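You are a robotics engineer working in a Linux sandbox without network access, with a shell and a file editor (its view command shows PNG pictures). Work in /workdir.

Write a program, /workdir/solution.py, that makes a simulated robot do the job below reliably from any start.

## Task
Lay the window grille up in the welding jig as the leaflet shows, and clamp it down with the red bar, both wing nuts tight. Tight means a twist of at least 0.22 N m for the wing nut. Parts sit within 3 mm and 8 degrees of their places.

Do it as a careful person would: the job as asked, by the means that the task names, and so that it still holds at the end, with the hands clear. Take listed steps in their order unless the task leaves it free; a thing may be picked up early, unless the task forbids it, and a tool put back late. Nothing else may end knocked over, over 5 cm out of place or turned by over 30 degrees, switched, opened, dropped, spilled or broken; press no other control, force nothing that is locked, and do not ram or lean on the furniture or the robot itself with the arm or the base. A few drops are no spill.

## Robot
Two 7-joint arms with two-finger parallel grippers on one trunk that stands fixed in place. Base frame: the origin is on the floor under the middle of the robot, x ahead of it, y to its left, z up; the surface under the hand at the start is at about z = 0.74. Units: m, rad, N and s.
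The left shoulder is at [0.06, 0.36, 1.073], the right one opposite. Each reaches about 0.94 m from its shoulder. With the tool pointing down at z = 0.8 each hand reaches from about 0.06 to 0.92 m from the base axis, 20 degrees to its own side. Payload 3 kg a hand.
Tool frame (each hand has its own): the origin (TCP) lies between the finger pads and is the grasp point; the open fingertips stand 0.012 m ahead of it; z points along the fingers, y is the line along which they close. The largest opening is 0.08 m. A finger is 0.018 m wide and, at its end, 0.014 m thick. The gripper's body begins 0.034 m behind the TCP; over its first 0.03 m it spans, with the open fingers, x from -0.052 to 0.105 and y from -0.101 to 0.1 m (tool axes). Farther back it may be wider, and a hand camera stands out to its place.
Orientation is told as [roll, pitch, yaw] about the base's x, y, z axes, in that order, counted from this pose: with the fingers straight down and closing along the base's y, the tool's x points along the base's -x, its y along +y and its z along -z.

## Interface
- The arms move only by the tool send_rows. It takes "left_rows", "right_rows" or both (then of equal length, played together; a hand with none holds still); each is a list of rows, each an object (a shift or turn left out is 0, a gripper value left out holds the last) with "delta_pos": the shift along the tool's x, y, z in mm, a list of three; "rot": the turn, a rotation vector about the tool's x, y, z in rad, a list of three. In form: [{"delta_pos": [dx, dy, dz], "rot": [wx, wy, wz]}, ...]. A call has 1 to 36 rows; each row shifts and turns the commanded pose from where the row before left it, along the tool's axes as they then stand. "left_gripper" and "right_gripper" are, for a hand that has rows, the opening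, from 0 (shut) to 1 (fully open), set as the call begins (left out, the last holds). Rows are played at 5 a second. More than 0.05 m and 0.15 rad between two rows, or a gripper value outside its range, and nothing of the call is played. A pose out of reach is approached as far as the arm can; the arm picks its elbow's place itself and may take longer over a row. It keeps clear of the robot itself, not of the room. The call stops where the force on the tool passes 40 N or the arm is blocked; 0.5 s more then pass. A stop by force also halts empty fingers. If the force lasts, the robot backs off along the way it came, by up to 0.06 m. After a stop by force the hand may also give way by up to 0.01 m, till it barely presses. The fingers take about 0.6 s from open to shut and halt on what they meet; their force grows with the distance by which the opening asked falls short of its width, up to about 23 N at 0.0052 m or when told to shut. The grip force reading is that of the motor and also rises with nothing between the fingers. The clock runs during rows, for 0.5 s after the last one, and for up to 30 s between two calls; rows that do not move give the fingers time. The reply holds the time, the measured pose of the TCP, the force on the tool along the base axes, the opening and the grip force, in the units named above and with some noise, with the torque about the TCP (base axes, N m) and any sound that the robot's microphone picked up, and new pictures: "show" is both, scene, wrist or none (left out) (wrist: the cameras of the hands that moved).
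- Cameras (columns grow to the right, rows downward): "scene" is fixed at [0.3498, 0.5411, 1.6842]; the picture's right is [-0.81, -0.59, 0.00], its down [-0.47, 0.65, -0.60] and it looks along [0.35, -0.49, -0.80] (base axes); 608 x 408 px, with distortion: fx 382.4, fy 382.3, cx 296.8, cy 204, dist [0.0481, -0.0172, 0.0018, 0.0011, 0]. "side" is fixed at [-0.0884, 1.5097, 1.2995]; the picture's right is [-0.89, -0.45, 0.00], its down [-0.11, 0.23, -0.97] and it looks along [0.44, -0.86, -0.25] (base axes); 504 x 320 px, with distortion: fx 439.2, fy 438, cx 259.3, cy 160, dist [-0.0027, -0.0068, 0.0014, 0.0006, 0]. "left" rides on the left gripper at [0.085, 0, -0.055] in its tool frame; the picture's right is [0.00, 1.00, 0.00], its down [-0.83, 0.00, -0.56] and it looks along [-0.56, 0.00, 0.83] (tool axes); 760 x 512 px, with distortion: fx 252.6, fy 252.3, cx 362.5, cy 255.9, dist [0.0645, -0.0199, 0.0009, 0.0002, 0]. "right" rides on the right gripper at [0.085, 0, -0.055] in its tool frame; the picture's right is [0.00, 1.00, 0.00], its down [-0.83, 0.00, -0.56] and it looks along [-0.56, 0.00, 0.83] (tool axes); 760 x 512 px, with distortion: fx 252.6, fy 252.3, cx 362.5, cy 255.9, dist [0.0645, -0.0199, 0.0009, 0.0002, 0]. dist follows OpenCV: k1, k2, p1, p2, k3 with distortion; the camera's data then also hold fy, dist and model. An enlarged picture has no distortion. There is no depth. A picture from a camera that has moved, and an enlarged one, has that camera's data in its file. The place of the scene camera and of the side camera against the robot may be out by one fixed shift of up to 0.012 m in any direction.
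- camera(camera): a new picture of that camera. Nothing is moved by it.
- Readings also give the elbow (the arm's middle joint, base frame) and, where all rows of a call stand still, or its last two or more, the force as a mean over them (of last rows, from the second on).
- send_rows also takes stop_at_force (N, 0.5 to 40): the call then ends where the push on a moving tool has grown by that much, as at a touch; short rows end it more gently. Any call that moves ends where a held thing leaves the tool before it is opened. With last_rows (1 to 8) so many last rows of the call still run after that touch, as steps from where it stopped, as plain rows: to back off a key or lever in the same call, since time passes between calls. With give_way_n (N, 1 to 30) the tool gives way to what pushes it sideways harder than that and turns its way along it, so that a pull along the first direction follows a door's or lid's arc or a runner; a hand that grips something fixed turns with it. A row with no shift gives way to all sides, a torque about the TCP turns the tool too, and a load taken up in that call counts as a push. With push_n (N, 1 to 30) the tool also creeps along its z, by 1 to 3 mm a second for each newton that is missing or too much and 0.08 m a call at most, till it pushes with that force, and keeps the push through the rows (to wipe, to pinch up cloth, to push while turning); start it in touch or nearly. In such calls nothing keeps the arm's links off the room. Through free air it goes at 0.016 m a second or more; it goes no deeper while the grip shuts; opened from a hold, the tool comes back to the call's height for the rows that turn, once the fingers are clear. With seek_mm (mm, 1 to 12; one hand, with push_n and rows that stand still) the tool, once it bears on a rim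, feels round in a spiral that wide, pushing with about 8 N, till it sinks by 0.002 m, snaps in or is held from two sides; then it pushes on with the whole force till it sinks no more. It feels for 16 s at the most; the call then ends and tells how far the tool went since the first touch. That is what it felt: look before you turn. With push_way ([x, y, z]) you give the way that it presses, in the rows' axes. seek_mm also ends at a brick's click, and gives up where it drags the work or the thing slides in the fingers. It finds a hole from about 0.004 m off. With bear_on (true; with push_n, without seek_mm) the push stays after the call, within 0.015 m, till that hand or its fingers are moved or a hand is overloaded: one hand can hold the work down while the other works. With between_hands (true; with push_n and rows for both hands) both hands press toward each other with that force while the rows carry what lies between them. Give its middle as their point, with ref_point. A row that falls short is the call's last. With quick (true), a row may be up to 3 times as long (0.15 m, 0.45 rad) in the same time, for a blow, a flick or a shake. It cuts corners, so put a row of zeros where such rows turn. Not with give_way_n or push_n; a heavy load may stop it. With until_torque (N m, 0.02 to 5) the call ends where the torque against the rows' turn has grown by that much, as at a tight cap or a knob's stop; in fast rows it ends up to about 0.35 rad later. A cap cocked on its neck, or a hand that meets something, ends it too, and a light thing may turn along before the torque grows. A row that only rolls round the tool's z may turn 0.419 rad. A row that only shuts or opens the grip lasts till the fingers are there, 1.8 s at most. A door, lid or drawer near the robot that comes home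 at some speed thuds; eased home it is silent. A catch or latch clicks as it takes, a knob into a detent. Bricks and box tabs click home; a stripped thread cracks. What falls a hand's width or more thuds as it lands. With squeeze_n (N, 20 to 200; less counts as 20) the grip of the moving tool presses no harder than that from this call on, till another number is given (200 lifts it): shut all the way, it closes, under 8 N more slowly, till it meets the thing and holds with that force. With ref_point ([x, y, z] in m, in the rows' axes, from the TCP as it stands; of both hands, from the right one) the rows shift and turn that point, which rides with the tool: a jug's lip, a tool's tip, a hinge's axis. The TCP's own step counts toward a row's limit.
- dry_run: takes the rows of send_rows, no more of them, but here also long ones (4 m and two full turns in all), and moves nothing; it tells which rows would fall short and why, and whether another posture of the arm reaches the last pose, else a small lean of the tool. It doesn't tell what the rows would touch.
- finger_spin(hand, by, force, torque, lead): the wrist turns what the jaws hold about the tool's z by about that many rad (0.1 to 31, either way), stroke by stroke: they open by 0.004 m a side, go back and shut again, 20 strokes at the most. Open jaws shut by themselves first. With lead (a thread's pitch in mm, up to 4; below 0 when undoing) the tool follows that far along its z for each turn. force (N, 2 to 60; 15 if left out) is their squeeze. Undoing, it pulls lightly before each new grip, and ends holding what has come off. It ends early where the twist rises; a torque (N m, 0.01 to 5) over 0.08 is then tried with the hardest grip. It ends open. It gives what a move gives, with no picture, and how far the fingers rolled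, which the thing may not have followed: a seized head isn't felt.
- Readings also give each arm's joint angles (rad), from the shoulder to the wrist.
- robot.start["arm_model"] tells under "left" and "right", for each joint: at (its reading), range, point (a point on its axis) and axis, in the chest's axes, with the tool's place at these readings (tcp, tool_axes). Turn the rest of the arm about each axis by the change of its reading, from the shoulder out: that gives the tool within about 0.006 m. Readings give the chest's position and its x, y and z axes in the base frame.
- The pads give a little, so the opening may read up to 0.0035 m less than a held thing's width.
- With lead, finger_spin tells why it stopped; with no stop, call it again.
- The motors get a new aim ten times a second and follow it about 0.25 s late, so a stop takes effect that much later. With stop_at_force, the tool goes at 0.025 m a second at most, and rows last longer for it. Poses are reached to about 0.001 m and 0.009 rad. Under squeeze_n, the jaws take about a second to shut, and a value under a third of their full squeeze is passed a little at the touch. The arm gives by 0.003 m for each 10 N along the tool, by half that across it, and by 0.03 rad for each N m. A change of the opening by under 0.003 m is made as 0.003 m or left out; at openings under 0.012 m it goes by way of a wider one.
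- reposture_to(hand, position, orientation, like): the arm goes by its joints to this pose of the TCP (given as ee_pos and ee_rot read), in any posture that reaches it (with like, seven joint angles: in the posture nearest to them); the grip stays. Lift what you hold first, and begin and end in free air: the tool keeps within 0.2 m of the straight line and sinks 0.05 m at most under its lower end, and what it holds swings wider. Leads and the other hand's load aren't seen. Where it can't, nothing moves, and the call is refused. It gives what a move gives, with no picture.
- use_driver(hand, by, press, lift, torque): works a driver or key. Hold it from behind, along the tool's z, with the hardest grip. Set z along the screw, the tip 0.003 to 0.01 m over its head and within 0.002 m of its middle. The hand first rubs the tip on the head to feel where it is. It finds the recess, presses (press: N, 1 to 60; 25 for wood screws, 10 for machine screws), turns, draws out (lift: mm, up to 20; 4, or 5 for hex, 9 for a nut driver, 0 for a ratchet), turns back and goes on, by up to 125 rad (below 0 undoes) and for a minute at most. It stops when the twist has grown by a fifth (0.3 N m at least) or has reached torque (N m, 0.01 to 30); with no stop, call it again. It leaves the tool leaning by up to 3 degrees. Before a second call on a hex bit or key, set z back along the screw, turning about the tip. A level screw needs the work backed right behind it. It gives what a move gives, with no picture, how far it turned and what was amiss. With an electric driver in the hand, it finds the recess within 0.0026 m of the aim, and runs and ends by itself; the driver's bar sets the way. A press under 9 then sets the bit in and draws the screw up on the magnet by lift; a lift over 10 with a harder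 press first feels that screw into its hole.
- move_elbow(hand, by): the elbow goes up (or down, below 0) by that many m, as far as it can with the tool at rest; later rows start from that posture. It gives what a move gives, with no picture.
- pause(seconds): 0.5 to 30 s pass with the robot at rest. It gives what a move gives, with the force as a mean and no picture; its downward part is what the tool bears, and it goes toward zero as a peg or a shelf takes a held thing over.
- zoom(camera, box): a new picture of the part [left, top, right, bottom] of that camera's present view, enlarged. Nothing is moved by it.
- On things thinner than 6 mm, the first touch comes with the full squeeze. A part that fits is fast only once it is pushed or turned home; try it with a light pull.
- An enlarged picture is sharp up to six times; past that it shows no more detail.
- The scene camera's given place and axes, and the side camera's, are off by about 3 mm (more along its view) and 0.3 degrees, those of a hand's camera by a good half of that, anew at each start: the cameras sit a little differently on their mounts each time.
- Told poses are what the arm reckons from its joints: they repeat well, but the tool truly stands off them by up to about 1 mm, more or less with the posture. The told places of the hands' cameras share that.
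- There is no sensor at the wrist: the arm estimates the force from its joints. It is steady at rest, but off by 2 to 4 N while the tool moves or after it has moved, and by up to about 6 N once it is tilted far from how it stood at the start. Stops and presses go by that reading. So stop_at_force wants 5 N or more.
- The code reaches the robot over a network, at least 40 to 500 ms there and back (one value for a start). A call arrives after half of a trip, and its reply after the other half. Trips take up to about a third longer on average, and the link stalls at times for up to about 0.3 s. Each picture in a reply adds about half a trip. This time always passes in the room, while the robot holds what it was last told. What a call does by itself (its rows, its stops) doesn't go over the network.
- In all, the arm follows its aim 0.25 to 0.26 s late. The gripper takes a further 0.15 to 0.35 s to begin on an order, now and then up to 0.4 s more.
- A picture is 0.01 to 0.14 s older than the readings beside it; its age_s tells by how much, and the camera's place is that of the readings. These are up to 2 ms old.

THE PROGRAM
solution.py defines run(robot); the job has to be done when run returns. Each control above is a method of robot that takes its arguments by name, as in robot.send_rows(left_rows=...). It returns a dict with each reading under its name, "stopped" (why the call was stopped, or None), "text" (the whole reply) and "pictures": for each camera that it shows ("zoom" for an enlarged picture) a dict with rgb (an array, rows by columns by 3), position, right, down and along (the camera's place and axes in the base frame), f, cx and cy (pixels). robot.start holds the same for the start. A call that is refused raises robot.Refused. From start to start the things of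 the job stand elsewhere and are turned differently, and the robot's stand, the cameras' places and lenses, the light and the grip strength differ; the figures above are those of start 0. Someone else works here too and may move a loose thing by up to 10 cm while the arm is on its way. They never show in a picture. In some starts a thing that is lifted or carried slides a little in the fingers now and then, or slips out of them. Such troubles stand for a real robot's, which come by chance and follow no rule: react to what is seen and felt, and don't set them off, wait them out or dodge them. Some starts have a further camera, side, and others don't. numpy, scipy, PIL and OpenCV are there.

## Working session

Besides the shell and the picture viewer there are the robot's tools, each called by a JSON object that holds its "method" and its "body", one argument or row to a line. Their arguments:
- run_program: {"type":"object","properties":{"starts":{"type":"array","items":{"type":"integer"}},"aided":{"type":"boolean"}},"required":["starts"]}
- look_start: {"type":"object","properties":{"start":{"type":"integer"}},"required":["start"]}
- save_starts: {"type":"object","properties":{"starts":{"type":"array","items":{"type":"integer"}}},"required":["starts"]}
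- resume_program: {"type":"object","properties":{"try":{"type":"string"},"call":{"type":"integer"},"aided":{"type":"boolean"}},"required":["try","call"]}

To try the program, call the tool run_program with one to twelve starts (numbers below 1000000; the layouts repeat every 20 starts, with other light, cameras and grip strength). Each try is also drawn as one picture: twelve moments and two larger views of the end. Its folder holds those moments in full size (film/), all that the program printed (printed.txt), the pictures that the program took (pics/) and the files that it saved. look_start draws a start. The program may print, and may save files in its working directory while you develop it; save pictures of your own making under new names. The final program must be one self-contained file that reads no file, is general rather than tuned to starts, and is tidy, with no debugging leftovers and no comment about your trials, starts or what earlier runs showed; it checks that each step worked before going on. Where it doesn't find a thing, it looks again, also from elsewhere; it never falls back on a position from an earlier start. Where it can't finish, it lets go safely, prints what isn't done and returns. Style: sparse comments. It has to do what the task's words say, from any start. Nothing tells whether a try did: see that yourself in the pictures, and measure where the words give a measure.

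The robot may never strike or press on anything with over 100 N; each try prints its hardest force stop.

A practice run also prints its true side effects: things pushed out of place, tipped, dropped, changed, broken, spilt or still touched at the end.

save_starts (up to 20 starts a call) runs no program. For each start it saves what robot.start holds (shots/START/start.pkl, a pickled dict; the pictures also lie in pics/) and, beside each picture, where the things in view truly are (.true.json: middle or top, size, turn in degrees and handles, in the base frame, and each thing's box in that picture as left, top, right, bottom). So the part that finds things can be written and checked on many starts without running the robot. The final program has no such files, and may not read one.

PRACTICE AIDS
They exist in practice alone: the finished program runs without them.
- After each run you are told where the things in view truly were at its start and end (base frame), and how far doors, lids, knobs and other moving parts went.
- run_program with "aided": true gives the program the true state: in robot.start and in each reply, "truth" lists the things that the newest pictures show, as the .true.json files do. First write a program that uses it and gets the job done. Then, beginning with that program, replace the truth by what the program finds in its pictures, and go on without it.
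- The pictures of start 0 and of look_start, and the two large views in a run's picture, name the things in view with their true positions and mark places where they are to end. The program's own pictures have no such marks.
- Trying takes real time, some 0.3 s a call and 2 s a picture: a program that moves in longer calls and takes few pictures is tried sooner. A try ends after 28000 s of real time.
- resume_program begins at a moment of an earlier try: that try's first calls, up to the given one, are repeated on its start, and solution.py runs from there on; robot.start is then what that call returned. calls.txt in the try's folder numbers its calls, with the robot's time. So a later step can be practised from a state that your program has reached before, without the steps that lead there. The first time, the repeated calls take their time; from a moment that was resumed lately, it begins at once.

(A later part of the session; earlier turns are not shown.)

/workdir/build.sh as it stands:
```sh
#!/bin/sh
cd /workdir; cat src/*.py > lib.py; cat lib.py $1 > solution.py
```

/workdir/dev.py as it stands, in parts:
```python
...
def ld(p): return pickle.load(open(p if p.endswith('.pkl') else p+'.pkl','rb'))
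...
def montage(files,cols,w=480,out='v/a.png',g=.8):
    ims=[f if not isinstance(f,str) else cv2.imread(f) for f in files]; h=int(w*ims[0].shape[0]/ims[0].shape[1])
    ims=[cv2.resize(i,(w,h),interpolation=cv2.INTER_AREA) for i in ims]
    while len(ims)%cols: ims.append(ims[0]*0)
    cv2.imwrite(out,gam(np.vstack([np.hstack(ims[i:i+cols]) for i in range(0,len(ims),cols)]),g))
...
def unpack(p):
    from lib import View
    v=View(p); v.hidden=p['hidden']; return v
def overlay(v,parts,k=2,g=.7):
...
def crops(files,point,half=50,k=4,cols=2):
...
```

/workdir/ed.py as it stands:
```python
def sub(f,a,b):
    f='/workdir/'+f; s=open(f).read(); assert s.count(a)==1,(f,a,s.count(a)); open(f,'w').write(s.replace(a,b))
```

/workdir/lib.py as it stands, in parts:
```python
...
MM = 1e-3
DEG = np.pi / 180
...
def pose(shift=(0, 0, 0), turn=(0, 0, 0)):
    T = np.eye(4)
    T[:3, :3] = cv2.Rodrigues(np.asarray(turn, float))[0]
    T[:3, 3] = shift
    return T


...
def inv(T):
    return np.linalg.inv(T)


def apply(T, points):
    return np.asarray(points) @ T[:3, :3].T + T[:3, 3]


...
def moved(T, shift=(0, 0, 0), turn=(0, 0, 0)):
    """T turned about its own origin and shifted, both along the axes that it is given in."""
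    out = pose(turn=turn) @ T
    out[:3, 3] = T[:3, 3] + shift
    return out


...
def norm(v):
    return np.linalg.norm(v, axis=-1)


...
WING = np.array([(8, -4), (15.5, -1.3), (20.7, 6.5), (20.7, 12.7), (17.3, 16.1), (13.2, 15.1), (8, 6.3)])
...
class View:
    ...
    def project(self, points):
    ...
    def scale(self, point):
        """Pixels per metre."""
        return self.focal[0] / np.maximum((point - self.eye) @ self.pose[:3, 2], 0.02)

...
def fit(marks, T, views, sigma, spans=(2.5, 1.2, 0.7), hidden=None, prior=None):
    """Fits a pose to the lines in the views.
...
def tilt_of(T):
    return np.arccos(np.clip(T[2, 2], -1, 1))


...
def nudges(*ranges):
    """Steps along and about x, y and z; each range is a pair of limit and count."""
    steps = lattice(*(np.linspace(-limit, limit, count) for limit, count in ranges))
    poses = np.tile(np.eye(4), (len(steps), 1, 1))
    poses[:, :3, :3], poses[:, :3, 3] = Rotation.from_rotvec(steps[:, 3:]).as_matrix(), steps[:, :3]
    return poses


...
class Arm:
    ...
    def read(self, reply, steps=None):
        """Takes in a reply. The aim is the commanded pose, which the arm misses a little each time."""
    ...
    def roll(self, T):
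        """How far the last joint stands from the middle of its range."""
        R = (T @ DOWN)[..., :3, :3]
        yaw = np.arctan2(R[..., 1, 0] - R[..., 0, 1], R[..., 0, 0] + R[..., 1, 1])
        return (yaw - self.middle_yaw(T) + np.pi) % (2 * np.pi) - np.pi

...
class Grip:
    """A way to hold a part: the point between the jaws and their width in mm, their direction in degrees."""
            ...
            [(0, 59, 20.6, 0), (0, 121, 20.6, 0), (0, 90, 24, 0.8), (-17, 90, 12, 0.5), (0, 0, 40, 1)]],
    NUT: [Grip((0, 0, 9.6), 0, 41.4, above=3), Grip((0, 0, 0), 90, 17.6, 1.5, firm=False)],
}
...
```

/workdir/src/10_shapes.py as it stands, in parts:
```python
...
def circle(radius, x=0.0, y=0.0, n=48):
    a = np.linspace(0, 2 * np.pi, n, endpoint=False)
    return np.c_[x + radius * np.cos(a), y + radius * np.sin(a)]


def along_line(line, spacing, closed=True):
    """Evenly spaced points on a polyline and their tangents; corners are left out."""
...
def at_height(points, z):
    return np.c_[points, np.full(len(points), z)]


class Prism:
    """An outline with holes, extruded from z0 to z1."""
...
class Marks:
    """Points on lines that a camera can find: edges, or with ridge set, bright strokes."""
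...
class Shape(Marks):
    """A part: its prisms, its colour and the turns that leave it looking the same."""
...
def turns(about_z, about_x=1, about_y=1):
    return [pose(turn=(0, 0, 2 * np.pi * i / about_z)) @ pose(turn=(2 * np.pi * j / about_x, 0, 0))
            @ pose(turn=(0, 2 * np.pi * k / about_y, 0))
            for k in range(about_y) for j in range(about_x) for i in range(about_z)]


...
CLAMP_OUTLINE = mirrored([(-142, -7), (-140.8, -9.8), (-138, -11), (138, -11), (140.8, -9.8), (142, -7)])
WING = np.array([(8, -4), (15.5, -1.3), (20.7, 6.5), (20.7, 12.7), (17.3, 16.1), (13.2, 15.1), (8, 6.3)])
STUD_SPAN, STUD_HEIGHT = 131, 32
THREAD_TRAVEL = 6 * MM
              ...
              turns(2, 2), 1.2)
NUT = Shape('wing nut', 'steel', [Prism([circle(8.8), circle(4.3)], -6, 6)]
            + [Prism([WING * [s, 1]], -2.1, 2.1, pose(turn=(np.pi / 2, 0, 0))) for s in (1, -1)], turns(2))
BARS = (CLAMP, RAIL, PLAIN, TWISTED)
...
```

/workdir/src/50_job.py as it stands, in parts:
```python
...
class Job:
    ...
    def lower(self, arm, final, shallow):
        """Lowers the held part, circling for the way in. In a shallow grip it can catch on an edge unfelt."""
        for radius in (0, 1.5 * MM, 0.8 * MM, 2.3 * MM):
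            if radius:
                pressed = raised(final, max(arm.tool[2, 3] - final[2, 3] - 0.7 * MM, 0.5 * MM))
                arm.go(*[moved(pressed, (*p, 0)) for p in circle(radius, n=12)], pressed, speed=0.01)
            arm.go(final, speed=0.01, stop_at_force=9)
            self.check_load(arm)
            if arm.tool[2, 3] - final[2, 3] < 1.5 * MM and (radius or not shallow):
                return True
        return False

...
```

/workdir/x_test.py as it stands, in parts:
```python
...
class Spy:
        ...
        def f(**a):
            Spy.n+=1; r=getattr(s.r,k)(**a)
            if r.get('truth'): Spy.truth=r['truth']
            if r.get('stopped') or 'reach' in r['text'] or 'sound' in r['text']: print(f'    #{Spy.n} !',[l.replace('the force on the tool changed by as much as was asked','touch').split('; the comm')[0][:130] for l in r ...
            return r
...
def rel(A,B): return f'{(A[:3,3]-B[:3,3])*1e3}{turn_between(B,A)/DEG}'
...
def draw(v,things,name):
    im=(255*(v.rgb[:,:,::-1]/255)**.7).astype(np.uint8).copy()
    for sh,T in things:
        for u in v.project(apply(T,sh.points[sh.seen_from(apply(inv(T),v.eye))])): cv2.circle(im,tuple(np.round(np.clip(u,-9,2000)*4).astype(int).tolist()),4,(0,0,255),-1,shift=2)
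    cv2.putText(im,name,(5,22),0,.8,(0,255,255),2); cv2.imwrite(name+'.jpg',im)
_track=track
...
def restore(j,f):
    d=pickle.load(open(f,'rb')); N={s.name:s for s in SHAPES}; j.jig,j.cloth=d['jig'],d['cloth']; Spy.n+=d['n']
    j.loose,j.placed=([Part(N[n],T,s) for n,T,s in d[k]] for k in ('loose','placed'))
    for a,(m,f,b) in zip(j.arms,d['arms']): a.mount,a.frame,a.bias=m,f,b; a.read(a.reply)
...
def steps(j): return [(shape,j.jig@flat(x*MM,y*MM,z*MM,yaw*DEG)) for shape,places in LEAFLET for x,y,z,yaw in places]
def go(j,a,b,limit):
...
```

{"method": "resume_program", "body": {
  "try": "015_start0",
  "call": 234,
  "aided": true
}}

```text
start 0: the program ran to its end; ended at 859 s after 152 calls; force stops 1, the hardest at 40 N; side effects: none; picture: runs/016_start0/film.png
truly, at the start (base frame, m): long rail middle [0.725, 0.301, 0.756], turned -90.0 degrees; long rail middle [0.725, 0.337, 0.756], turned -90.0 degrees; plain bar middle [0.725, 0.229, 0.756], turned -90.0 degrees; plain bar middle [0.725, 0.265, 0.756], turned -90.0 degrees; twisted bar middle [0.725, 0.157, 0.756], turned -90.0 degrees; twisted bar middle [0.725, 0.193, 0.756], turned -90.0 degrees; iron scroll middle [0.823, -0.235, 0.756], turned -90.0 degrees; iron scroll middle [0.823, -0.321, 0.756], turned -90.0 degrees; iron scroll middle [0.883, -0.419, 0.756], turned -45.0 degrees; iron scroll middle [0.709, -0.235, 0.756], turned -90.0 degrees; iron ring middle [0.723, -0.321, 0.756], turned -90.0 degrees; iron ring middle [0.758, -0.434, 0.756], turned -13.0 degrees; brass diamond middle [0.609, -0.235, 0.756], turned -90.0 degrees; brass spear tip middle [0.431, -0.252, 0.746], turned -68.0 degrees; brass spear tip middle [0.524, -0.202, 0.746],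 turned -38.0 degrees; clamp bar middle [0.727, 0.392, 0.754], turned 83.0 degrees
truly, at the end (base frame, m): long rail middle [0.797, -0.025, 0.762], turned -180.0 degrees; long rail middle [0.616, -0.024, 0.762], turned -180.0 degrees; plain bar middle [0.707, 0.079, 0.762], turned -90.0 degrees; plain bar middle [0.707, -0.129, 0.762], turned 90.0 degrees; twisted bar middle [0.707, 0.01, 0.762], turned -90.0 degrees; twisted bar middle [0.707, -0.06, 0.762], turned -90.0 degrees; iron scroll middle [0.749, 0.045, 0.762], turned -90.0 degrees; iron scroll middle [0.748, -0.094, 0.762], turned 90.0 degrees; iron scroll middle [0.664, 0.045, 0.762], turned -90.0 degrees; iron scroll middle [0.665, -0.094, 0.762], turned 90.0 degrees; iron ring middle [0.65, -0.026, 0.762], turned -63.0 degrees; iron ring middle [0.763, -0.025, 0.762], turned 10.0 degrees; brass diamond middle [0.707, -0.025, 0.762], turned -89.0 degrees; brass spear tip middle [0.824, 0.01, 0.762], turned -90.0 degrees; brass spear tip middle [0.823, -0.059, 0.762], turned -91.0 degrees; clamp bar middle [0.707, -0.024, 0.772], turned 0.0 degrees
0.79 [-1. -0. -0.][ 0.   0.  -0.9] true [0.823, -0.059, 0.762] y-91.0 t0
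#312 == 14 spear tip cpu8
  #312 choose True l c1.4 at[ 429.7 -252.1  744.9] t0 g0/59/21 o33 tcp13 p-20 roll0 sl21
  #315 track 0.96 [ 1.  -1.3  0. ][ 0. -0.  0.]
  #318 grip 20.2
  #321 track 0.97 [-1.7  1.2  1.3][-0.2 -0.6 -1.1]
  #323 track 1.00 [ 0.7 -0.5 -0.5][ 0.6  0.3 -0.3]
  #327 lower True [0.1 0.1 0. ][0.  0.1 0.1] F[ 2.5  0.8 -1.7] w20.2 partz 10.8
  #331 track 0.47 [ 0.2 -0.1  0. ][ 0.1 -4.8  2.7]
  #331 inspect True 0.84 [-0.3 -0.1 -0. ][-0.  -0.  -0.4] true [0.824, 0.01, 0.762] y-90.0 t0
#331 == 15 clamp bar cpu9
  #331 choose True l c2.3 at[725.  392.9 753.2] t0 g42/90/22 o34 tcp9 p-0 roll0 sl70
  #333 track 0.83 [ 0.5 -1.8 -0. ][ 0.   0.  -0.1]
  #336 grip 21.6
  #339 track 0.71 [-0.1 -0.3 -0. ][-0.2  0.1 -0. ]
  #339 track 0.72 [-0.1 -0.3 -0. ][-0. -0. -0.]
  #341 track 0.76 [-0.   0.  -0.5][ 0.1  0.  -0. ]
  #341 track 0.74 [-0.1  0.  -0. ][-0.  0. -0.]
    #343 ! ['stopped in row 14 (left hand): touch']
    #345 ! ['stopped in row 5 (left hand): touch']
    #347 ! ['stopped in row 5 (left hand): touch']
  #349 lower True [-0.6 -0.3  0.8][-0.1 -0.2  0. ] F[ 1.7 -5.4 -4. ] w21.8 partz 16.9
  #353 track 0.75 [-2.  -0.4 -3. ][ 0.3 24.6 -0.2]
  #353 inspect True 0.86 [ 0.1  0.5 -0. ][ 0. -0.  0.] true [0.707, -0.024, 0.772] y0.0 t0
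#353 == 16 wing nut cpu11
  #353 choose True r c0.0 at[ 635.7 -448.9  755.3] t0 g0/0/41 o53 tcp12 p-0 roll0 sl126
  #356 track 0.65 [-1.2  1.2 -0. ][ 0.  -0.   0.6]
  #359 grip 39.4
  #362 track 0.87 [-0.9  1.7 -2.2][ 0.   0.1 -0.1]
    #364 ! ['stopped in row 7 (right hand): touch']
    #366 ! ['stopped in row 5 (right hand): touch']
    #368 ! ['stopped in row 5 (right hand): touch']
  #370 lower False [ 1.6 -0.6  4.8][ 0.  -0.1 -0.3] F[-2.8 -4.   8.8] w39.4 partz 36.8
the wing nut did not go over the stud; trying again
  #376 observe wi74/t90 wi73
  #376 choose True r c0.0 at[488.2  -6.8 745.2] t0 g0/0/41 o53 tcp12 p-0 roll0 sl126
  #378 track 0.65 [-0.1 -0.1 -0. ][ 0.  -0.   0.6]
the wing nut is not where it was; trying again
  #380 observe wi74/t90 wi72
  #380 choose True r c0.0 at[488.   -6.8 745.2] t0 g0/0/41 o53 tcp12 p-0 roll0 sl126
  #382 track 0.64 [ 0.  -0.1 -0. ][-0.  -0.  -0.2]
the wing nut is not where it was; trying again
  #384 observe wi74/t90 wi71
  #384 choose True r c0.0 at[488.   -7.  745.1] t0 g0/0/41 o53 tcp12 p-0 roll0 sl126
  #386 track 0.65 [ 0.3  0.3 -0. ][-0.   0.   0.9]
UNFINISHED the wing nut is not where it was
```

```bash
cd /workdir; grep -v "track" runs/016_start0/printed.txt | cut -c1-130 | sed -n 1,26p; python3 -c "
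from dev import *
ims=[]
for n in (356,362,378):
    d=ld(f'runs/016_start0/o{n:04d}'); v=unpack(d); from lib import NUT
    u=v.project(d['found'][:3,3]+[0,0,.004]).astype(int); s=int(v.scale(d['found'][:3,3])*.026)
    for parts in ([],[(NUT,d['found'])]): ims.append(overlay(v,parts,3,1)[(u[1]-s*2//3)*3:(u[1]+s*2//3)*3,(u[0]-s)*3:(u[0]+s)*3])
montage(ims+['runs/016_start0/o0341.jpg','runs/016_start0/o0362.jpg'],2,620,g=1)"
```

```text
#236 == 10 ring cpu1
  #236 choose True r c1.0 at[ 756.5 -433.4  755.2] t0 g0/140/56 o68 tcp11 p-0 roll0 sl23
  #241 grip 55.2
    #248 ! ['stopped in row 8 (right hand): the force on the tool passed its limit at 40 N (the readings are from after the stop)'
  #250 lower True [-0.3  0.1  0.9][ 0.1 -0.2  0.2] F[1.1 0.5 0.2] w55.2 partz 13.7
  #254 inspect True 0.92 [-0.1 -0.7 -0. ][-0.  -0.   0.1] true [0.763, -0.026, 0.762] y9.0 t0
#254 == 11 ring cpu3
  #254 choose True r c1.3 at[ 721.4 -321.   755.2] t0 g0/120/56 o68 tcp12 p-0 roll0 sl122
  #259 grip 53.8
  #268 lower True [-0.   0.  -0.2][0.2 0.1 0. ] F[ 0.7  0.5 -1.5] w53.8 partz 12.4
  #272 inspect True 0.87 [ 0.7 -0.7  0. ][ 0.  -0.   0.1] true [0.651, -0.026, 0.762] y-61.0 t0
#272 == 12 diamond cpu5
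  #272 choose True r c1.3 at[ 607.8 -235.   755.1] t0 g0/135/39 o51 tcp12 p-0 roll0 sl73
  #277 grip 38.4
  #286 lower True [-0.1 -0.2  0.2][ 0.2  0.1 -0.1] F[ 2.  -0.5 -2.1] w38.4 partz 13.0
  #290 inspect True 0.92 [ 0.1 -0.2  0. ][ 0.  -0.   0.8] true [0.707, -0.025, 0.762] y-89.0 t0
#290 == 13 spear tip cpu7
  #290 choose True r c1.1 at[ 522.5 -202.4  745. ] t0 g0/90/24 o36 tcp9 p-15 roll0 sl24
  #295 grip 23.3
  #308 lower True [ 0.3  0.  -0.6][-0.1 -0.1  0. ] F[ 2.3 -0.3  3.8] w23.3 partz 5.6
  #312 inspect True 0.79 [-1. -0. -0.][ 0.   0.  -0.9] true [0.823, -0.059, 0.762] y-91.0 t0
#312 == 14 spear tip cpu8
  #312 choose True l c1.4 at[ 429.7 -252.1  744.9] t0 g0/59/21 o33 tcp13 p-20 roll0 sl21
  #318 grip 20.2
  #327 lower True [0.1 0.1 0. ][0.  0.1 0.1] F[ 2.5  0.8 -1.7] w20.2 partz 10.8
  #331 inspect True 0.84 [-0.3 -0.1 -0. ][-0.  -0.  -0.4] true [0.824, 0.01, 0.762] y-90.0 t0
```

View /workdir/v/a.png

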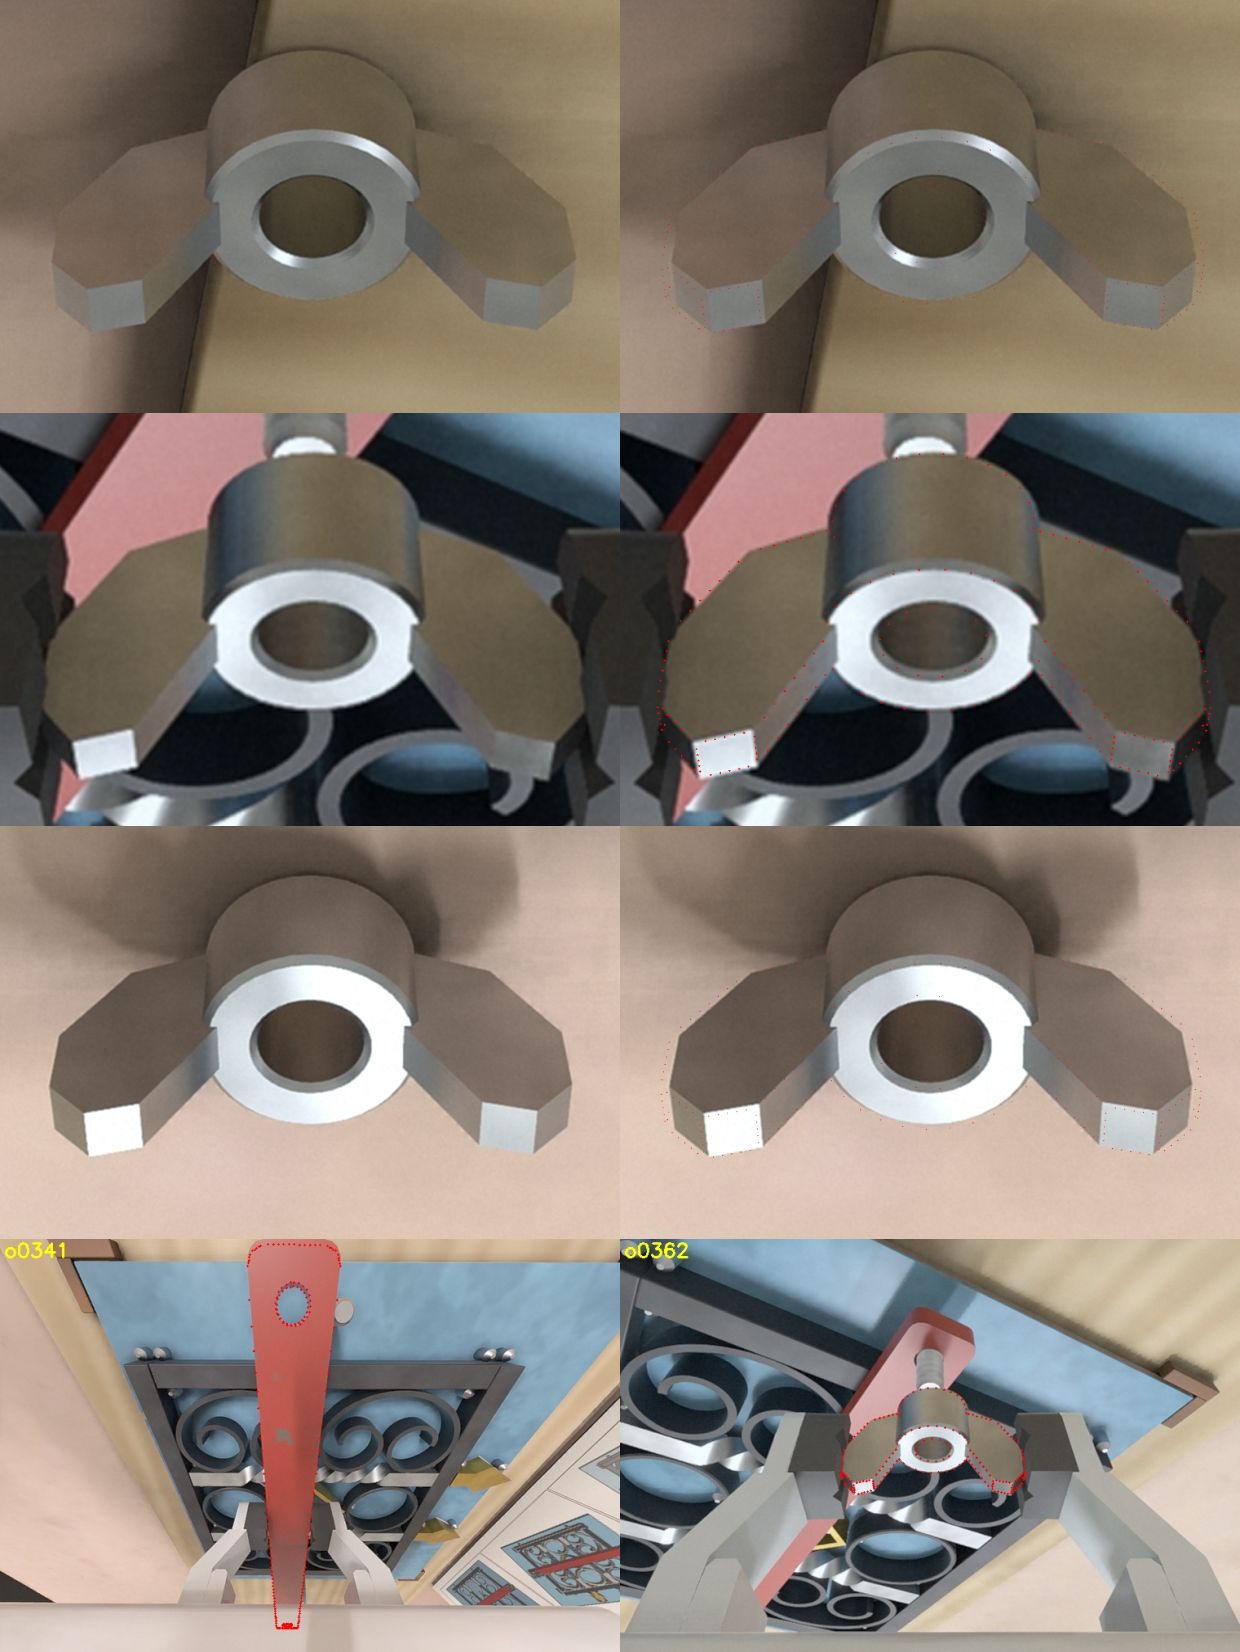

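```bash
cd /workdir; export OMP_NUM_THREADS=1 OPENBLAS_NUM_THREADS=1; cat > t5.py <<'EOF'
from dev import ld,unpack
from lib import *
from scipy.optimize import least_squares
np.set_printoptions(precision=2,suppress=True,linewidth=200)
obs={378:(826,[(1,-1,1,131,972),(2,-1,1,59,1035),(3,-1,1,50,1087),(4,-1,1,84,1114),(5,-1,1,139,1106),(6,-1,1,217,1027),(1,1,1,490,971),(2,1,1,562,1031),(3,1,1,571,1083),(4,1,1,537,1109),(5,1,1,482,1102),(6,1,1,404,1026),(4,-1,-1,88,1156),(5,-1,-1,142,1147),(5,1,-1,479,1144),(4,1,-1,533,1153),(3,-1,-1,55,1129),(3,1,-1,566,1125)]),
362:(413,[(1,-1,1,129,551),(4,-1,1,73,741),(5,-1,1,133,730),(4,-1,-1,79,778),(5,-1,-1,137,766),(6,-1,1,216,624),(1,1,1,502,556),(4,1,1,554,744),(5,1,1,494,733),(4,1,-1,549,780),(5,1,-1,491,769),(6,1,1,411,625)]),
356:(0,[(1,-1,1,132,148),(2,-1,1,60,212),(3,-1,1,53,262),(4,-1,1,87,288),(5,-1,1,142,280),(4,-1,-1,92,330),(5,-1,-1,145,321),(6,-1,1,219,202),(1,1,1,494,145),(2,1,1,566,209),(3,1,1,575,260),(4,1,1,541,287),(5,1,1,486,279),(4,1,-1,537,329),(5,1,-1,483,320),(6,1,1,407,201)])}
D={n:ld(f'runs/016_start0/o{n:04d}') for n in obs}; V={n:unpack(D[n]) for n in obs}
def res(p):
    W=p[:12].reshape(6,2); th=p[12]; out=[]
    for k,n in enumerate(obs):
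        d,v=D[n],V[n]; q=p[13+6*k:19+6*k]; T=moved(d['guess' if n==362 else 'found'],q[:3]*MM,q[3:]*DEG)
        u=v.project(d['found'][:3,3]+[0,0,.004]).astype(int); s=int(v.scale(d['found'][:3,3])*.026)
        sy=np.sign(apply(inv(T),v.eye)[1]); sx=np.sign(T[:3,0]@v.pose[:3,0])
        for i,a,b,x,y in obs[n][1]:
            px=np.array([u[0]-s+(x+.5)*2*s/620-.5,u[1]-s*2//3+(y-obs[n][0]+.5)*2*(s*2//3)/413-.5])
            out+=list((v.project(apply(T,np.array([a*sx*W[i-1,0],b*sy*th,W[i-1,1]])*MM))-px)/v.scale(T[:3,3])/MM*10)
        out+=[q[2]/.7,q[3]/(1 if n==362 else .2),q[4]/(1 if n==362 else .2)]
    out.append((W[5,1]-6)*30)
    return out
r=least_squares(res,np.r_[WING[1:].ravel(),2.1,np.zeros(18)]); print(r.x[:12].reshape(6,2),r.x[12],r.x[13:].reshape(3,6),np.std(r.fun)/10)
EOF
python3 t5.py; python3 -c "
from dev import *
from lib import apply,norm
def hole(d,v):
    P=apply(d['found'],[[.131,0,0],[-.131,0,0]]); return P[norm(P-v.eye).argmin()]
crops([f'runs/016_start0/o{n:04d}' for n in (341,353)],hole,half=80,k=3)"
```

```text
[[15.03 -1.  ]
 [19.95  6.98]
 [19.82 12.99]
 [16.91 15.92]
 [12.87 15.03]
 [ 7.46  6.  ]] 2.1549885765418484 [[-0.07 -0.37  0.17 -0.02  0.02  0.17]
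 [ 0.11 -0.43 -0.36  0.18  0.93  0.32]
 [-0.32  0.1   0.19  0.14  0.04 -0.13]] 0.051432250335465925
```

View /workdir/v/a.png

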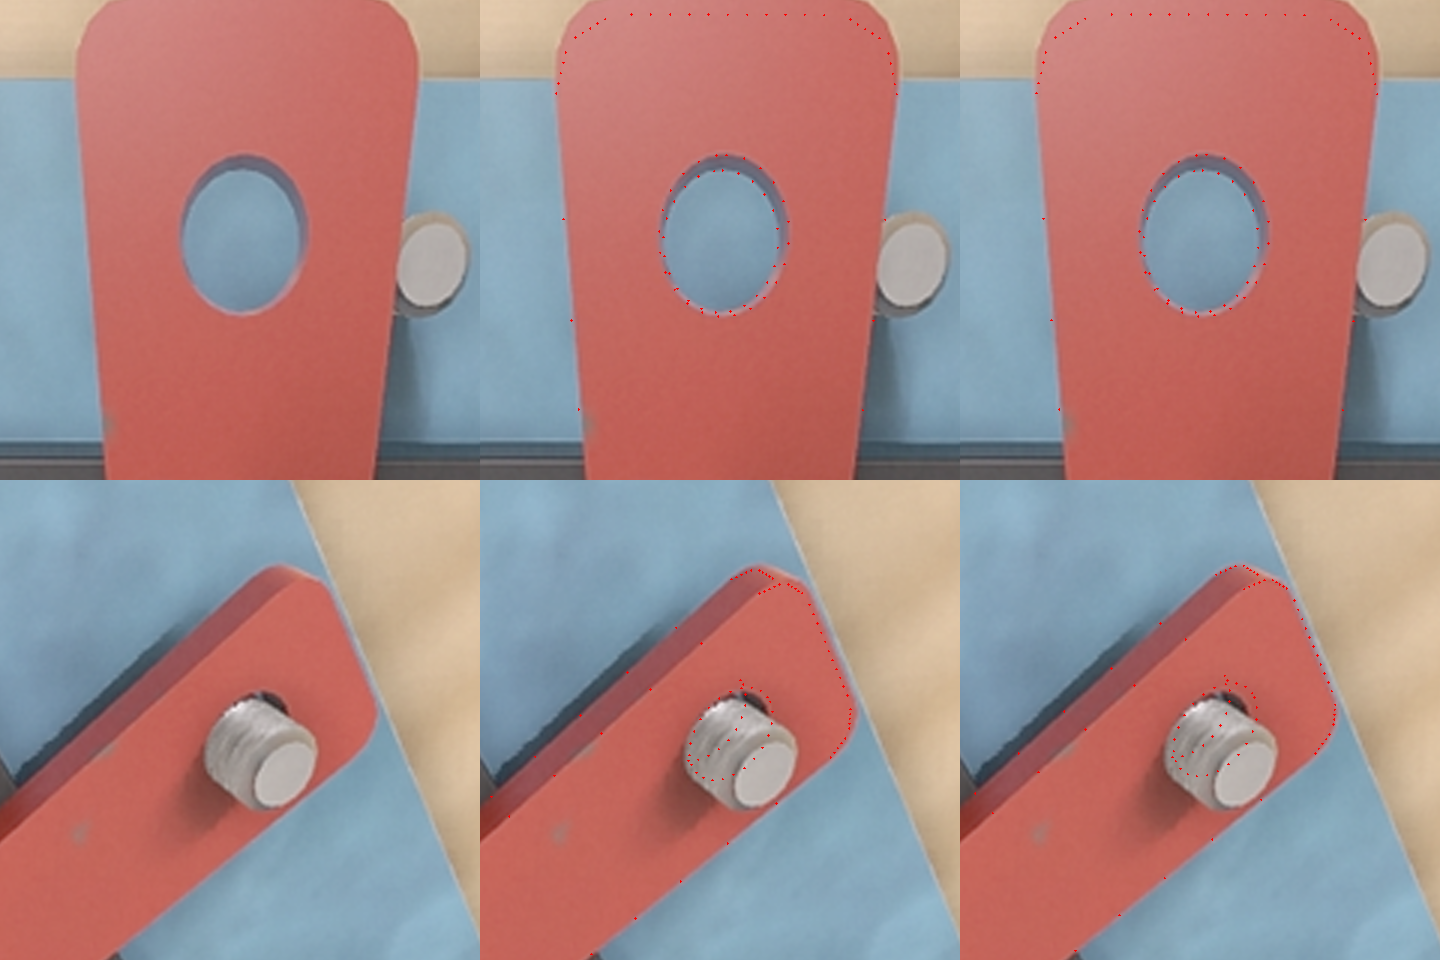

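```bash
cd /workdir; export OMP_NUM_THREADS=1 OPENBLAS_NUM_THREADS=1; python3 - <<'EOF'
from ed import sub
sub('src/10_shapes.py',"[(8, -4), (15.5, -1.3), (20.7, 6.5), (20.7, 12.7), (17.3, 16.1), (13.2, 15.1), (8, 6.3)]","[(7.5, -4), (15, -1), (20, 7), (20, 13), (17, 16), (13, 15), (7.5, 6)]")
sub('src/10_shapes.py',"-2.1, 2.1","-2.2, 2.2")
sub('src/40_plan.py',"Grip((0, 0, 9.6), 0, 41.4, above=3), Grip((0, 0, 0), 90, 17.6","Grip((0, 0, 10), 0, 40, above=3), Grip((0, 0, 0), 90, 18")
EOF
sh build.sh x_test.py; cat > t5.py <<'EOF'
from dev import ld,unpack
from lib import *
np.set_printoptions(precision=2,suppress=True,linewidth=200)
J=ld('runs/016_start0/state353')['jig']
p,t=along_line(circle(3.25)*MM,.6*MM); 
a=np.linspace(0,2*np.pi,32,endpoint=False); M=Marks(at_height(circle(3.25,n=32)*MM,0),np.c_[-np.sin(a),np.cos(a),0*a])
for s,fs in ((1,['016_start0/o0353','016_start0/o0341','014_start0/o0111']),(-1,['016_start0/o0353','014_start0/o0094','013_start0/o0137'])):
    V=[unpack(ld('runs/'+f)) for f in fs]; f=fit(M,J@pose((0,s*.130,.032)),V,(3,3,3,.01,.01,.01),(1.5,.8,.5,.3)); print(apply(inv(J),f.pose[:3,3])*1e3,f.score,f.count)
D=[ld(f'runs/016_start0/o{n:04d}') for n in (356,362,378)]; V=[unpack(d) for d in D]; out=[]
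for ro in (8.5,8.7,8.9):
  for ri in (4.2,4.5):
    for h0,h1 in ((-6,6),(-5.5,6),(-5.5,5.5),(-5.2,5.6)):
      S=Shape('n','steel',[Prism([circle(ro),circle(ri)],h0,h1)]+NUT.prisms[1:],turns(1),1.5)
      F=[fit(S,d['guess' if k==1 else 'found'],[v],(3,3,3,3,3,3),(1.5,.8,.5)) for k,(d,v) in enumerate(zip(D,V))]
      out.append((round(np.mean([f.score for f in F]),3),ro,ri,h0,h1,np.array([f.score for f in F]),np.array([(f.pose[2,3]-d['guess'][2,3])*1e3 for f,d in zip(F,D)]),np.array([tilt_of(f.pose)/DEG for f in F])))
for o in sorted(out,key=lambda o:-o[0])[:8]: print(*o)
EOF
python3 t5.py
```

```text
[ -0.37 130.14  33.03] 0.791666658420139 96
[  -0.35 -130.48   32.18] 0.7257372354955143 64
0.951 8.9 4.2 -5.5 5.5 [0.94 0.95 0.96] [-0.2  -0.44 -0.34] [0.18 0.75 0.11]
0.95 8.9 4.5 -5.5 5.5 [0.95 0.93 0.97] [-0.22 -0.37 -0.36] [0.22 0.83 0.15]
0.95 8.9 4.5 -5.2 5.6 [0.94 0.93 0.97] [-0.24 -0.4  -0.39] [0.53 0.49 0.43]
0.948 8.9 4.2 -5.2 5.6 [0.93 0.95 0.96] [-0.23 -0.42 -0.37] [0.4  0.44 0.35]
0.944 8.7 4.2 -5.5 5.5 [0.95 0.92 0.96] [-0.17 -0.17 -0.32] [0.15 1.   0.11]
0.941 8.7 4.5 -6 6 [0.93 0.95 0.95] [-0.31 -0.85 -0.42] [0.34 0.29 0.2 ]
0.939 8.7 4.5 -5.5 6 [0.94 0.93 0.95] [-0.32 -0.76 -0.46] [0.71 0.44 0.6 ]
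0.935 8.7 4.5 -5.5 5.5 [0.95 0.89 0.96] [-0.2  -0.04 -0.35] [0.25 1.26 0.11]
```

```bash
cd /workdir; python3 - <<'EOF'
from ed import sub
sub('src/10_shapes.py',"circle(8.8), circle(4.3)], -6, 6)","circle(8.85), circle(4.3)], -5.6, 5.6)")
sub('src/10_shapes.py',"STUD_SPAN, STUD_HEIGHT = 131, 32","STUD_SPAN, STUD_HEIGHT = 130.1, 32")
sub('src/50_job.py',"circle(radius, n=12)], pressed, speed=0.01)","circle(radius, n=12)], pressed, speed=0.01,\n                       stop_at_force=25)")
sub('src/50_job.py',"(0, 1.5 * MM, 0.8 * MM, 2.3 * MM)","(0, 1.3 * MM, 0.7 * MM, 2.1 * MM)")
EOF
cat x_dev.py - > x_test.py <<'EOF'
def run(robot):
    j=Job(Spy(robot)); restore(j,'/workdir/runs/016_start0/state353.pkl')
    go(j,16,18,2)
EOF
sh build.sh x_test.py
```

```text
(no output)
```

{"method": "resume_program", "body": {
  "try": "016_start0",
  "call": 353,
  "aided": true
}}

```text
start 0: the program ran to its end; ended at 948 s after 46 calls; force stops 1, the hardest at 40 N; side effects: none; picture: runs/017_start0/film.png
truly, at the start (base frame, m): long rail middle [0.725, 0.301, 0.756], turned -90.0 degrees; long rail middle [0.725, 0.337, 0.756], turned -90.0 degrees; plain bar middle [0.725, 0.229, 0.756], turned -90.0 degrees; plain bar middle [0.725, 0.265, 0.756], turned -90.0 degrees; twisted bar middle [0.725, 0.157, 0.756], turned -90.0 degrees; twisted bar middle [0.725, 0.193, 0.756], turned -90.0 degrees; iron scroll middle [0.823, -0.235, 0.756], turned -90.0 degrees; iron scroll middle [0.823, -0.321, 0.756], turned -90.0 degrees; iron scroll middle [0.883, -0.419, 0.756], turned -45.0 degrees; iron scroll middle [0.709, -0.235, 0.756], turned -90.0 degrees; iron ring middle [0.723, -0.321, 0.756], turned -90.0 degrees; iron ring middle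 [0.758, -0.434, 0.756], turned -13.0 degrees; brass diamond middle [0.609, -0.235, 0.756], turned -90.0 degrees; brass spear tip middle [0.431, -0.252, 0.746], turned -68.0 degrees; brass spear tip middle [0.524, -0.202, 0.746], turned -38.0 degrees; clamp bar middle [0.727, 0.392, 0.754], turned 83.0 degrees
truly, at the end (base frame, m): long rail middle [0.796, -0.026, 0.762], turned 180.0 degrees; long rail middle [0.615, -0.025, 0.762], turned 180.0 degrees; plain bar middle [0.706, 0.079, 0.762], turned -90.0 degrees; plain bar middle [0.706, -0.129, 0.762], turned 90.0 degrees; twisted bar middle [0.706, 0.01, 0.762], turned -90.0 degrees; twisted bar middle [0.706, -0.06, 0.762], turned -90.0 degrees; iron scroll middle [0.749, 0.044, 0.762], turned -91.0 degrees; iron scroll middle [0.747, -0.095, 0.762], turned 89.0 degrees; iron scroll middle [0.664, 0.044, 0.762], turned -90.0 degrees; iron scroll middle [0.664, -0.095, 0.762], turned 90.0 degrees; iron ring middle [0.649, -0.026, 0.762], turned -63.0 degrees; iron ring middle [0.763, -0.025, 0.762], turned 9.0 degrees; brass diamond middle [0.706, -0.025, 0.762], turned -89.0 degrees; brass spear tip middle [0.823, 0.009, 0.762], turned -90.0 degrees; brass spear tip middle [0.823, -0.06, 0.762], turned -91.0 degrees; clamp bar middle [0.706, -0.024, 0.772], turned 0.0 degrees
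#355 == 16 wing nut cpu1
  #355 choose True r c0.0 at[ 635.7 -448.9  755.3] t0 g0/0/40 o52 tcp13 p-0 roll0 sl126
  #358 track 0.95 [-1.7  1.1 -0. ][ 0.  -0.   0.5]
  #361 grip 39.4
  #364 track 0.97 [-0.1  0.1 -0.3][0.2 0.3 0.1]
  #366 track 0.95 [ 0.1 -0.2  0.1][-0.2  0.1  0.5]
    #368 ! ['stopped in row 6 (right hand): touch']
    #372 ! ['stopped in row 4 (right hand): touch']
  #374 lower False [-0.3  0.3  1.7][0.2 0.1 0.1] F[-4.7  1.4  3. ] w39.4 partz 33.7
the wing nut did not go over the stud; trying again
    #376 ! ['stopped in row 5 (right hand): touch']
  #380 observe wi80 wi74/t90
  #380 choose True r c0.0 at[489.1  -6.1 744.8] t0 g0/0/40 o52 tcp13 p-0 roll0 sl126
  #382 track 0.96 [0.2 0.2 0. ][-0.   0.   0.3]
  #385 grip 39.4
  #388 track 0.90 [-0.1  0.1 -0.1][-1.2 -0.5  0.2]
  #390 track 0.92 [ 0.2 -0.3  0.4][0.8 0.6 0.2]
  #392 lower True [-0.3  1.   0.9][ 0.2  0.3 -0.2] F[-3.2  0.7  1.9] w39.4 partz 32.9
, -0.351, 1.663, 0.386, 0.738, 2.019]
right_elbow: [0.3061, -0.2199, 1.2359]
chest position: [-0.0001, 0.0, 1.0731]
chest axes: [[1.0, 0.0, 0.0], [0.0, 1.0, 0.0], [0.0, 0.0, 1.0]]
stops so far: 1, the hardest at 40 N
fingers rolled: 19.722
strokes: 7 None [  -0.4 -129.1   41.1]
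  #397 track 0.44 [ 0.2  0.6 -4.5][ 9.8 -0.2 -0.8]
  #397 inspect False 0.44 [0.2 0.6 3. ][ 0.3  4.6 -0.4] 
the wing nut does not sit in its place; trying again
  #397 choose True r c0.0 at[ 706.3 -154.5  784.3] t5 g0/0/40 o52 tcp13 p-0 roll0 sl126
  #399 track 0.54 [-0.1 -0.   0.2][ 0.9 -3.9 -5.8]
UNFINISHED the wing nut is not where it was
```

```bash
cd /workdir; python3 -c "
from dev import *
montage([f'runs/017_start0/o{n:04d}.jpg' for n in (397,399)],2,600)"; cat x_dev.py - > x_test.py <<'EOF'
def run(robot):
    j=Job(Spy(robot)); restore(j,'/workdir/runs/016_start0/state353.pkl'); Spy.n=394
    arm=j.arms[1]
    def st(tag):
        t=arm.reply['text']; print(tag,apply(inv(j.jig),arm.tool[:3,3])*1e3,'yaw',round(arm.roll(arm.tool)/DEG),arm.force,arm.reply['right_torque'],arm.width,t[:t.find('time:')],t[t.find('1.0]]')+5:].replace('\n',' | '))
    def look():
        v=arm.look(apply(arm.tool,[[0,0,.01]]),.035); draw(v,[],f'o{Spy.n:04d}')
    st('start'); look()
    for i in range(6):
        arm.read(j.robot.finger_spin(hand='right',by=6,lead=1.25,torque=.35)); st('spin'); look()
EOF
sh build.sh x_test.py
```

```text
(no output)
```

View /workdir/v/a.png

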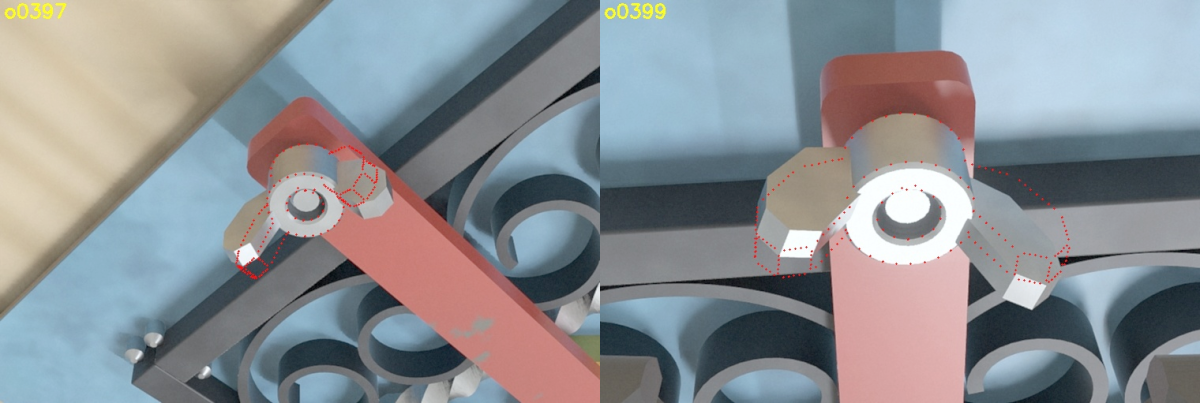

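{"method": "resume_program", "body": {
  "try": "017_start0",
  "call": 392,
  "aided": true
}}

```text
start 0: the program ran to its end; ended at 1038 s after 15 calls; force stops 0; side effects: none; picture: runs/018_start0/film.png
truly, at the start (base frame, m): long rail middle [0.725, 0.301, 0.756], turned -90.0 degrees; long rail middle [0.725, 0.337, 0.756], turned -90.0 degrees; plain bar middle [0.725, 0.229, 0.756], turned -90.0 degrees; plain bar middle [0.725, 0.265, 0.756], turned -90.0 degrees; twisted bar middle [0.725, 0.157, 0.756], turned -90.0 degrees; twisted bar middle [0.725, 0.193, 0.756], turned -90.0 degrees; iron scroll middle [0.823, -0.235, 0.756], turned -90.0 degrees; iron scroll middle [0.823, -0.321, 0.756], turned -90.0 degrees; iron scroll middle [0.883, -0.419, 0.756], turned -45.0 degrees; iron scroll middle [0.709, -0.235, 0.756], turned -90.0 degrees; iron ring middle [0.723, -0.321, 0.756], turned -90.0 degrees; iron ring middle [0.758, -0.434, 0.756], turned -13.0 degrees; brass diamond middle [0.609, -0.235, 0.756], turned -90.0 degrees; brass spear tip middle [0.431, -0.252, 0.746], turned -68.0 degrees; brass spear tip middle [0.524, -0.202, 0.746], turned -38.0 degrees; clamp bar middle [0.727, 0.392, 0.754], turned 83.0 degrees
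truly, at the end (base frame, m): long rail middle [0.796, -0.026, 0.762], turned 180.0 degrees; long rail middle [0.615, -0.025, 0.762], turned 180.0 degrees; plain bar middle [0.706, 0.079, 0.762], turned -90.0 degrees; plain bar middle [0.706, -0.129, 0.762], turned 90.0 degrees; twisted bar middle [0.706, 0.01, 0.762], turned -90.0 degrees; twisted bar middle [0.706, -0.06, 0.762], turned -90.0 degrees; iron scroll middle [0.749, 0.044, 0.762], turned -91.0 degrees; iron scroll middle [0.747, -0.095, 0.762], turned 89.0 degrees; iron scroll middle [0.664, 0.044, 0.762], turned -90.0 degrees; iron scroll middle [0.664, -0.095, 0.762], turned 90.0 degrees; iron ring middle [0.649, -0.026, 0.762], turned -63.0 degrees; iron ring middle [0.763, -0.025, 0.762], turned 9.0 degrees; brass diamond middle [0.706, -0.025, 0.762], turned -89.0 degrees; brass spear tip middle [0.823, 0.009, 0.762], turned -90.0 degrees; brass spear tip middle [0.823, -0.06, 0.762], turned -91.0 degrees; clamp bar middle [0.706, -0.024, 0.772], turned 0.0 degrees
start [  -1.3 -129.3   45. ] yaw 57 [-3.2  0.7  1.9] [0.24, 0.1, 0.25] 0.0394   | stops so far: 1, the hardest at 40 N
spin [  -1.4 -129.    43.7] yaw -107 [-0.4 -1.4 -1.6] [0.33, 0.11, 0.26] 0.0605   | stops so far: 1, the hardest at 40 N | fingers rolled: 6.004 | strokes: 3
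spin [  -1.2 -129.5   42.5] yaw -91 [-1.2 -0.7 -1.5] [0.07, 0.04, 0.28] 0.0605   | stops so far: 1, the hardest at 40 N | fingers rolled: 6.004 | strokes: 3
spin [  -1.1 -129.5   40.6] yaw -75 [-2.   0.3 -1.2] [-0.02, -0.11, 0.11] 0.0605   | stops so far: 1, the hardest at 40 N | fingers rolled: 6.004 | strokes: 3
spin [  -1.3 -129.5   39.2] yaw -59 [-0.8  0.3 -0.7] [0.03, -0.14, 0.2] 0.0605   | stops so far: 1, the hardest at 40 N | fingers rolled: 6.004 | strokes: 4
spin [  -1.2 -129.5   38.2] yaw -43 [ 0.1 -0.4 -1.1] [0.28, 0.03, 0.08] 0.0605   | stops so far: 1, the hardest at 40 N | fingers rolled: 6.004 | strokes: 4
spin [  -1.5 -129.3   37.3] yaw -27 [-0.9  1.7 -0.9] [-0.26, 0.1, 0.19] 0.0605   | stops so far: 1, the hardest at 40 N | fingers rolled: 6.004 | strokes: 4
```

```bash
cd /workdir; python3 -c "
from dev import *
import glob
montage(sorted(glob.glob('runs/018_start0/o*.jpg')),4,400)"
```

```text
(no output)
```

View /workdir/v/a.png

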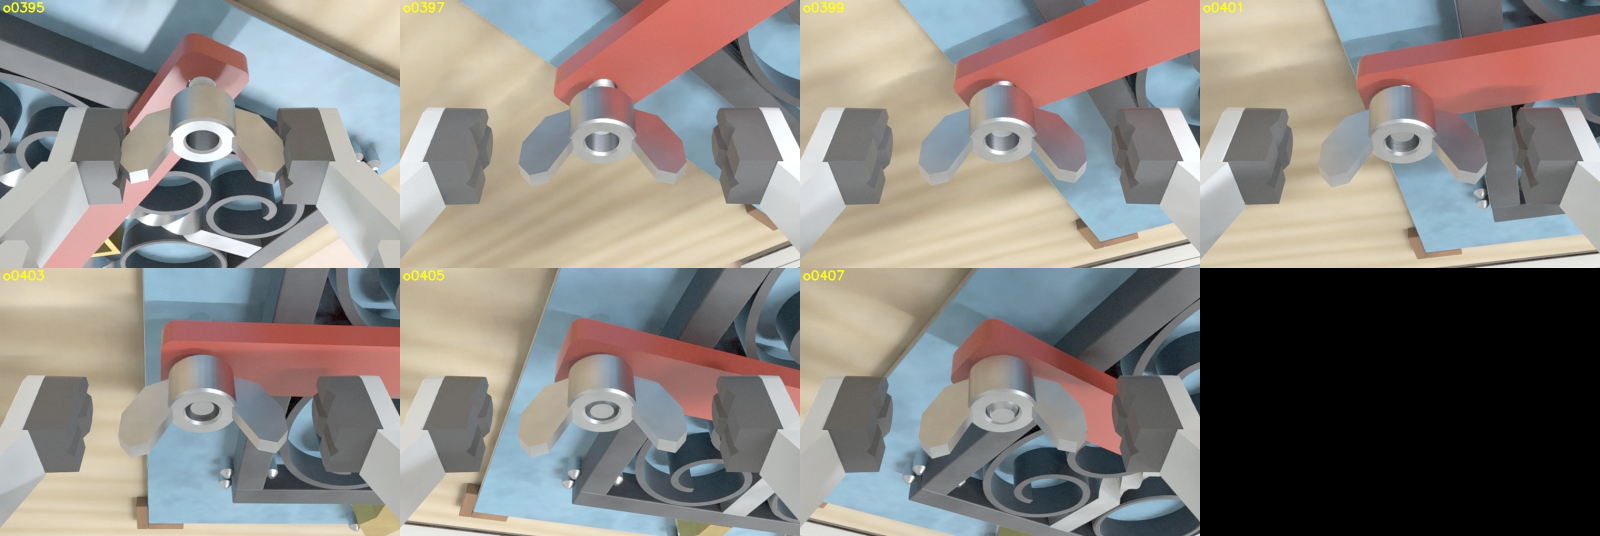

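```bash
cd /workdir; cat x_dev.py - > x_test.py <<'EOF'
def run(robot):
    j=Job(Spy(robot)); restore(j,'/workdir/runs/016_start0/state353.pkl'); Spy.n=409
    arm=j.arms[1]; place=steps(j)[16][1]
    def st(tag):
        t=arm.reply['text']; print(tag,apply(inv(j.jig),arm.tool[:3,3])*1e3,'yaw',round(arm.roll(arm.tool)/DEG),arm.force,arm.reply['right_torque'],arm.width,arm.reply['right_grasp_force'],arm.reply['stopped'],t[:t.find('time:')],t[t.find('40 N')+5:].replace('\n',' | '))
    def look():
        v=arm.look(apply(arm.tool,[[0,0,.01]]),.035)
        s=_track(NUT,place@nudges((MM,3),(MM,3),(2*MM,5),(0,1),(0,1),(np.pi/2,61)),v,(1,1,1,.1,.1,5)); draw(v,[(NUT,s.pose)],f'o{Spy.n:04d}'); print('   ',round(s.score,2),rel(s.pose,place))
    st('start'); look()
    for tq in (.35,.35,.35,.35,.5,.5,.8,.8,1.5):
        arm.read(j.robot.finger_spin(hand='right',by=6,lead=1.25,torque=tq)); st(f'spin {tq}'); look()
    print(list(arm.reply))
EOF
sh build.sh x_test.py
```

```text
(no output)
```

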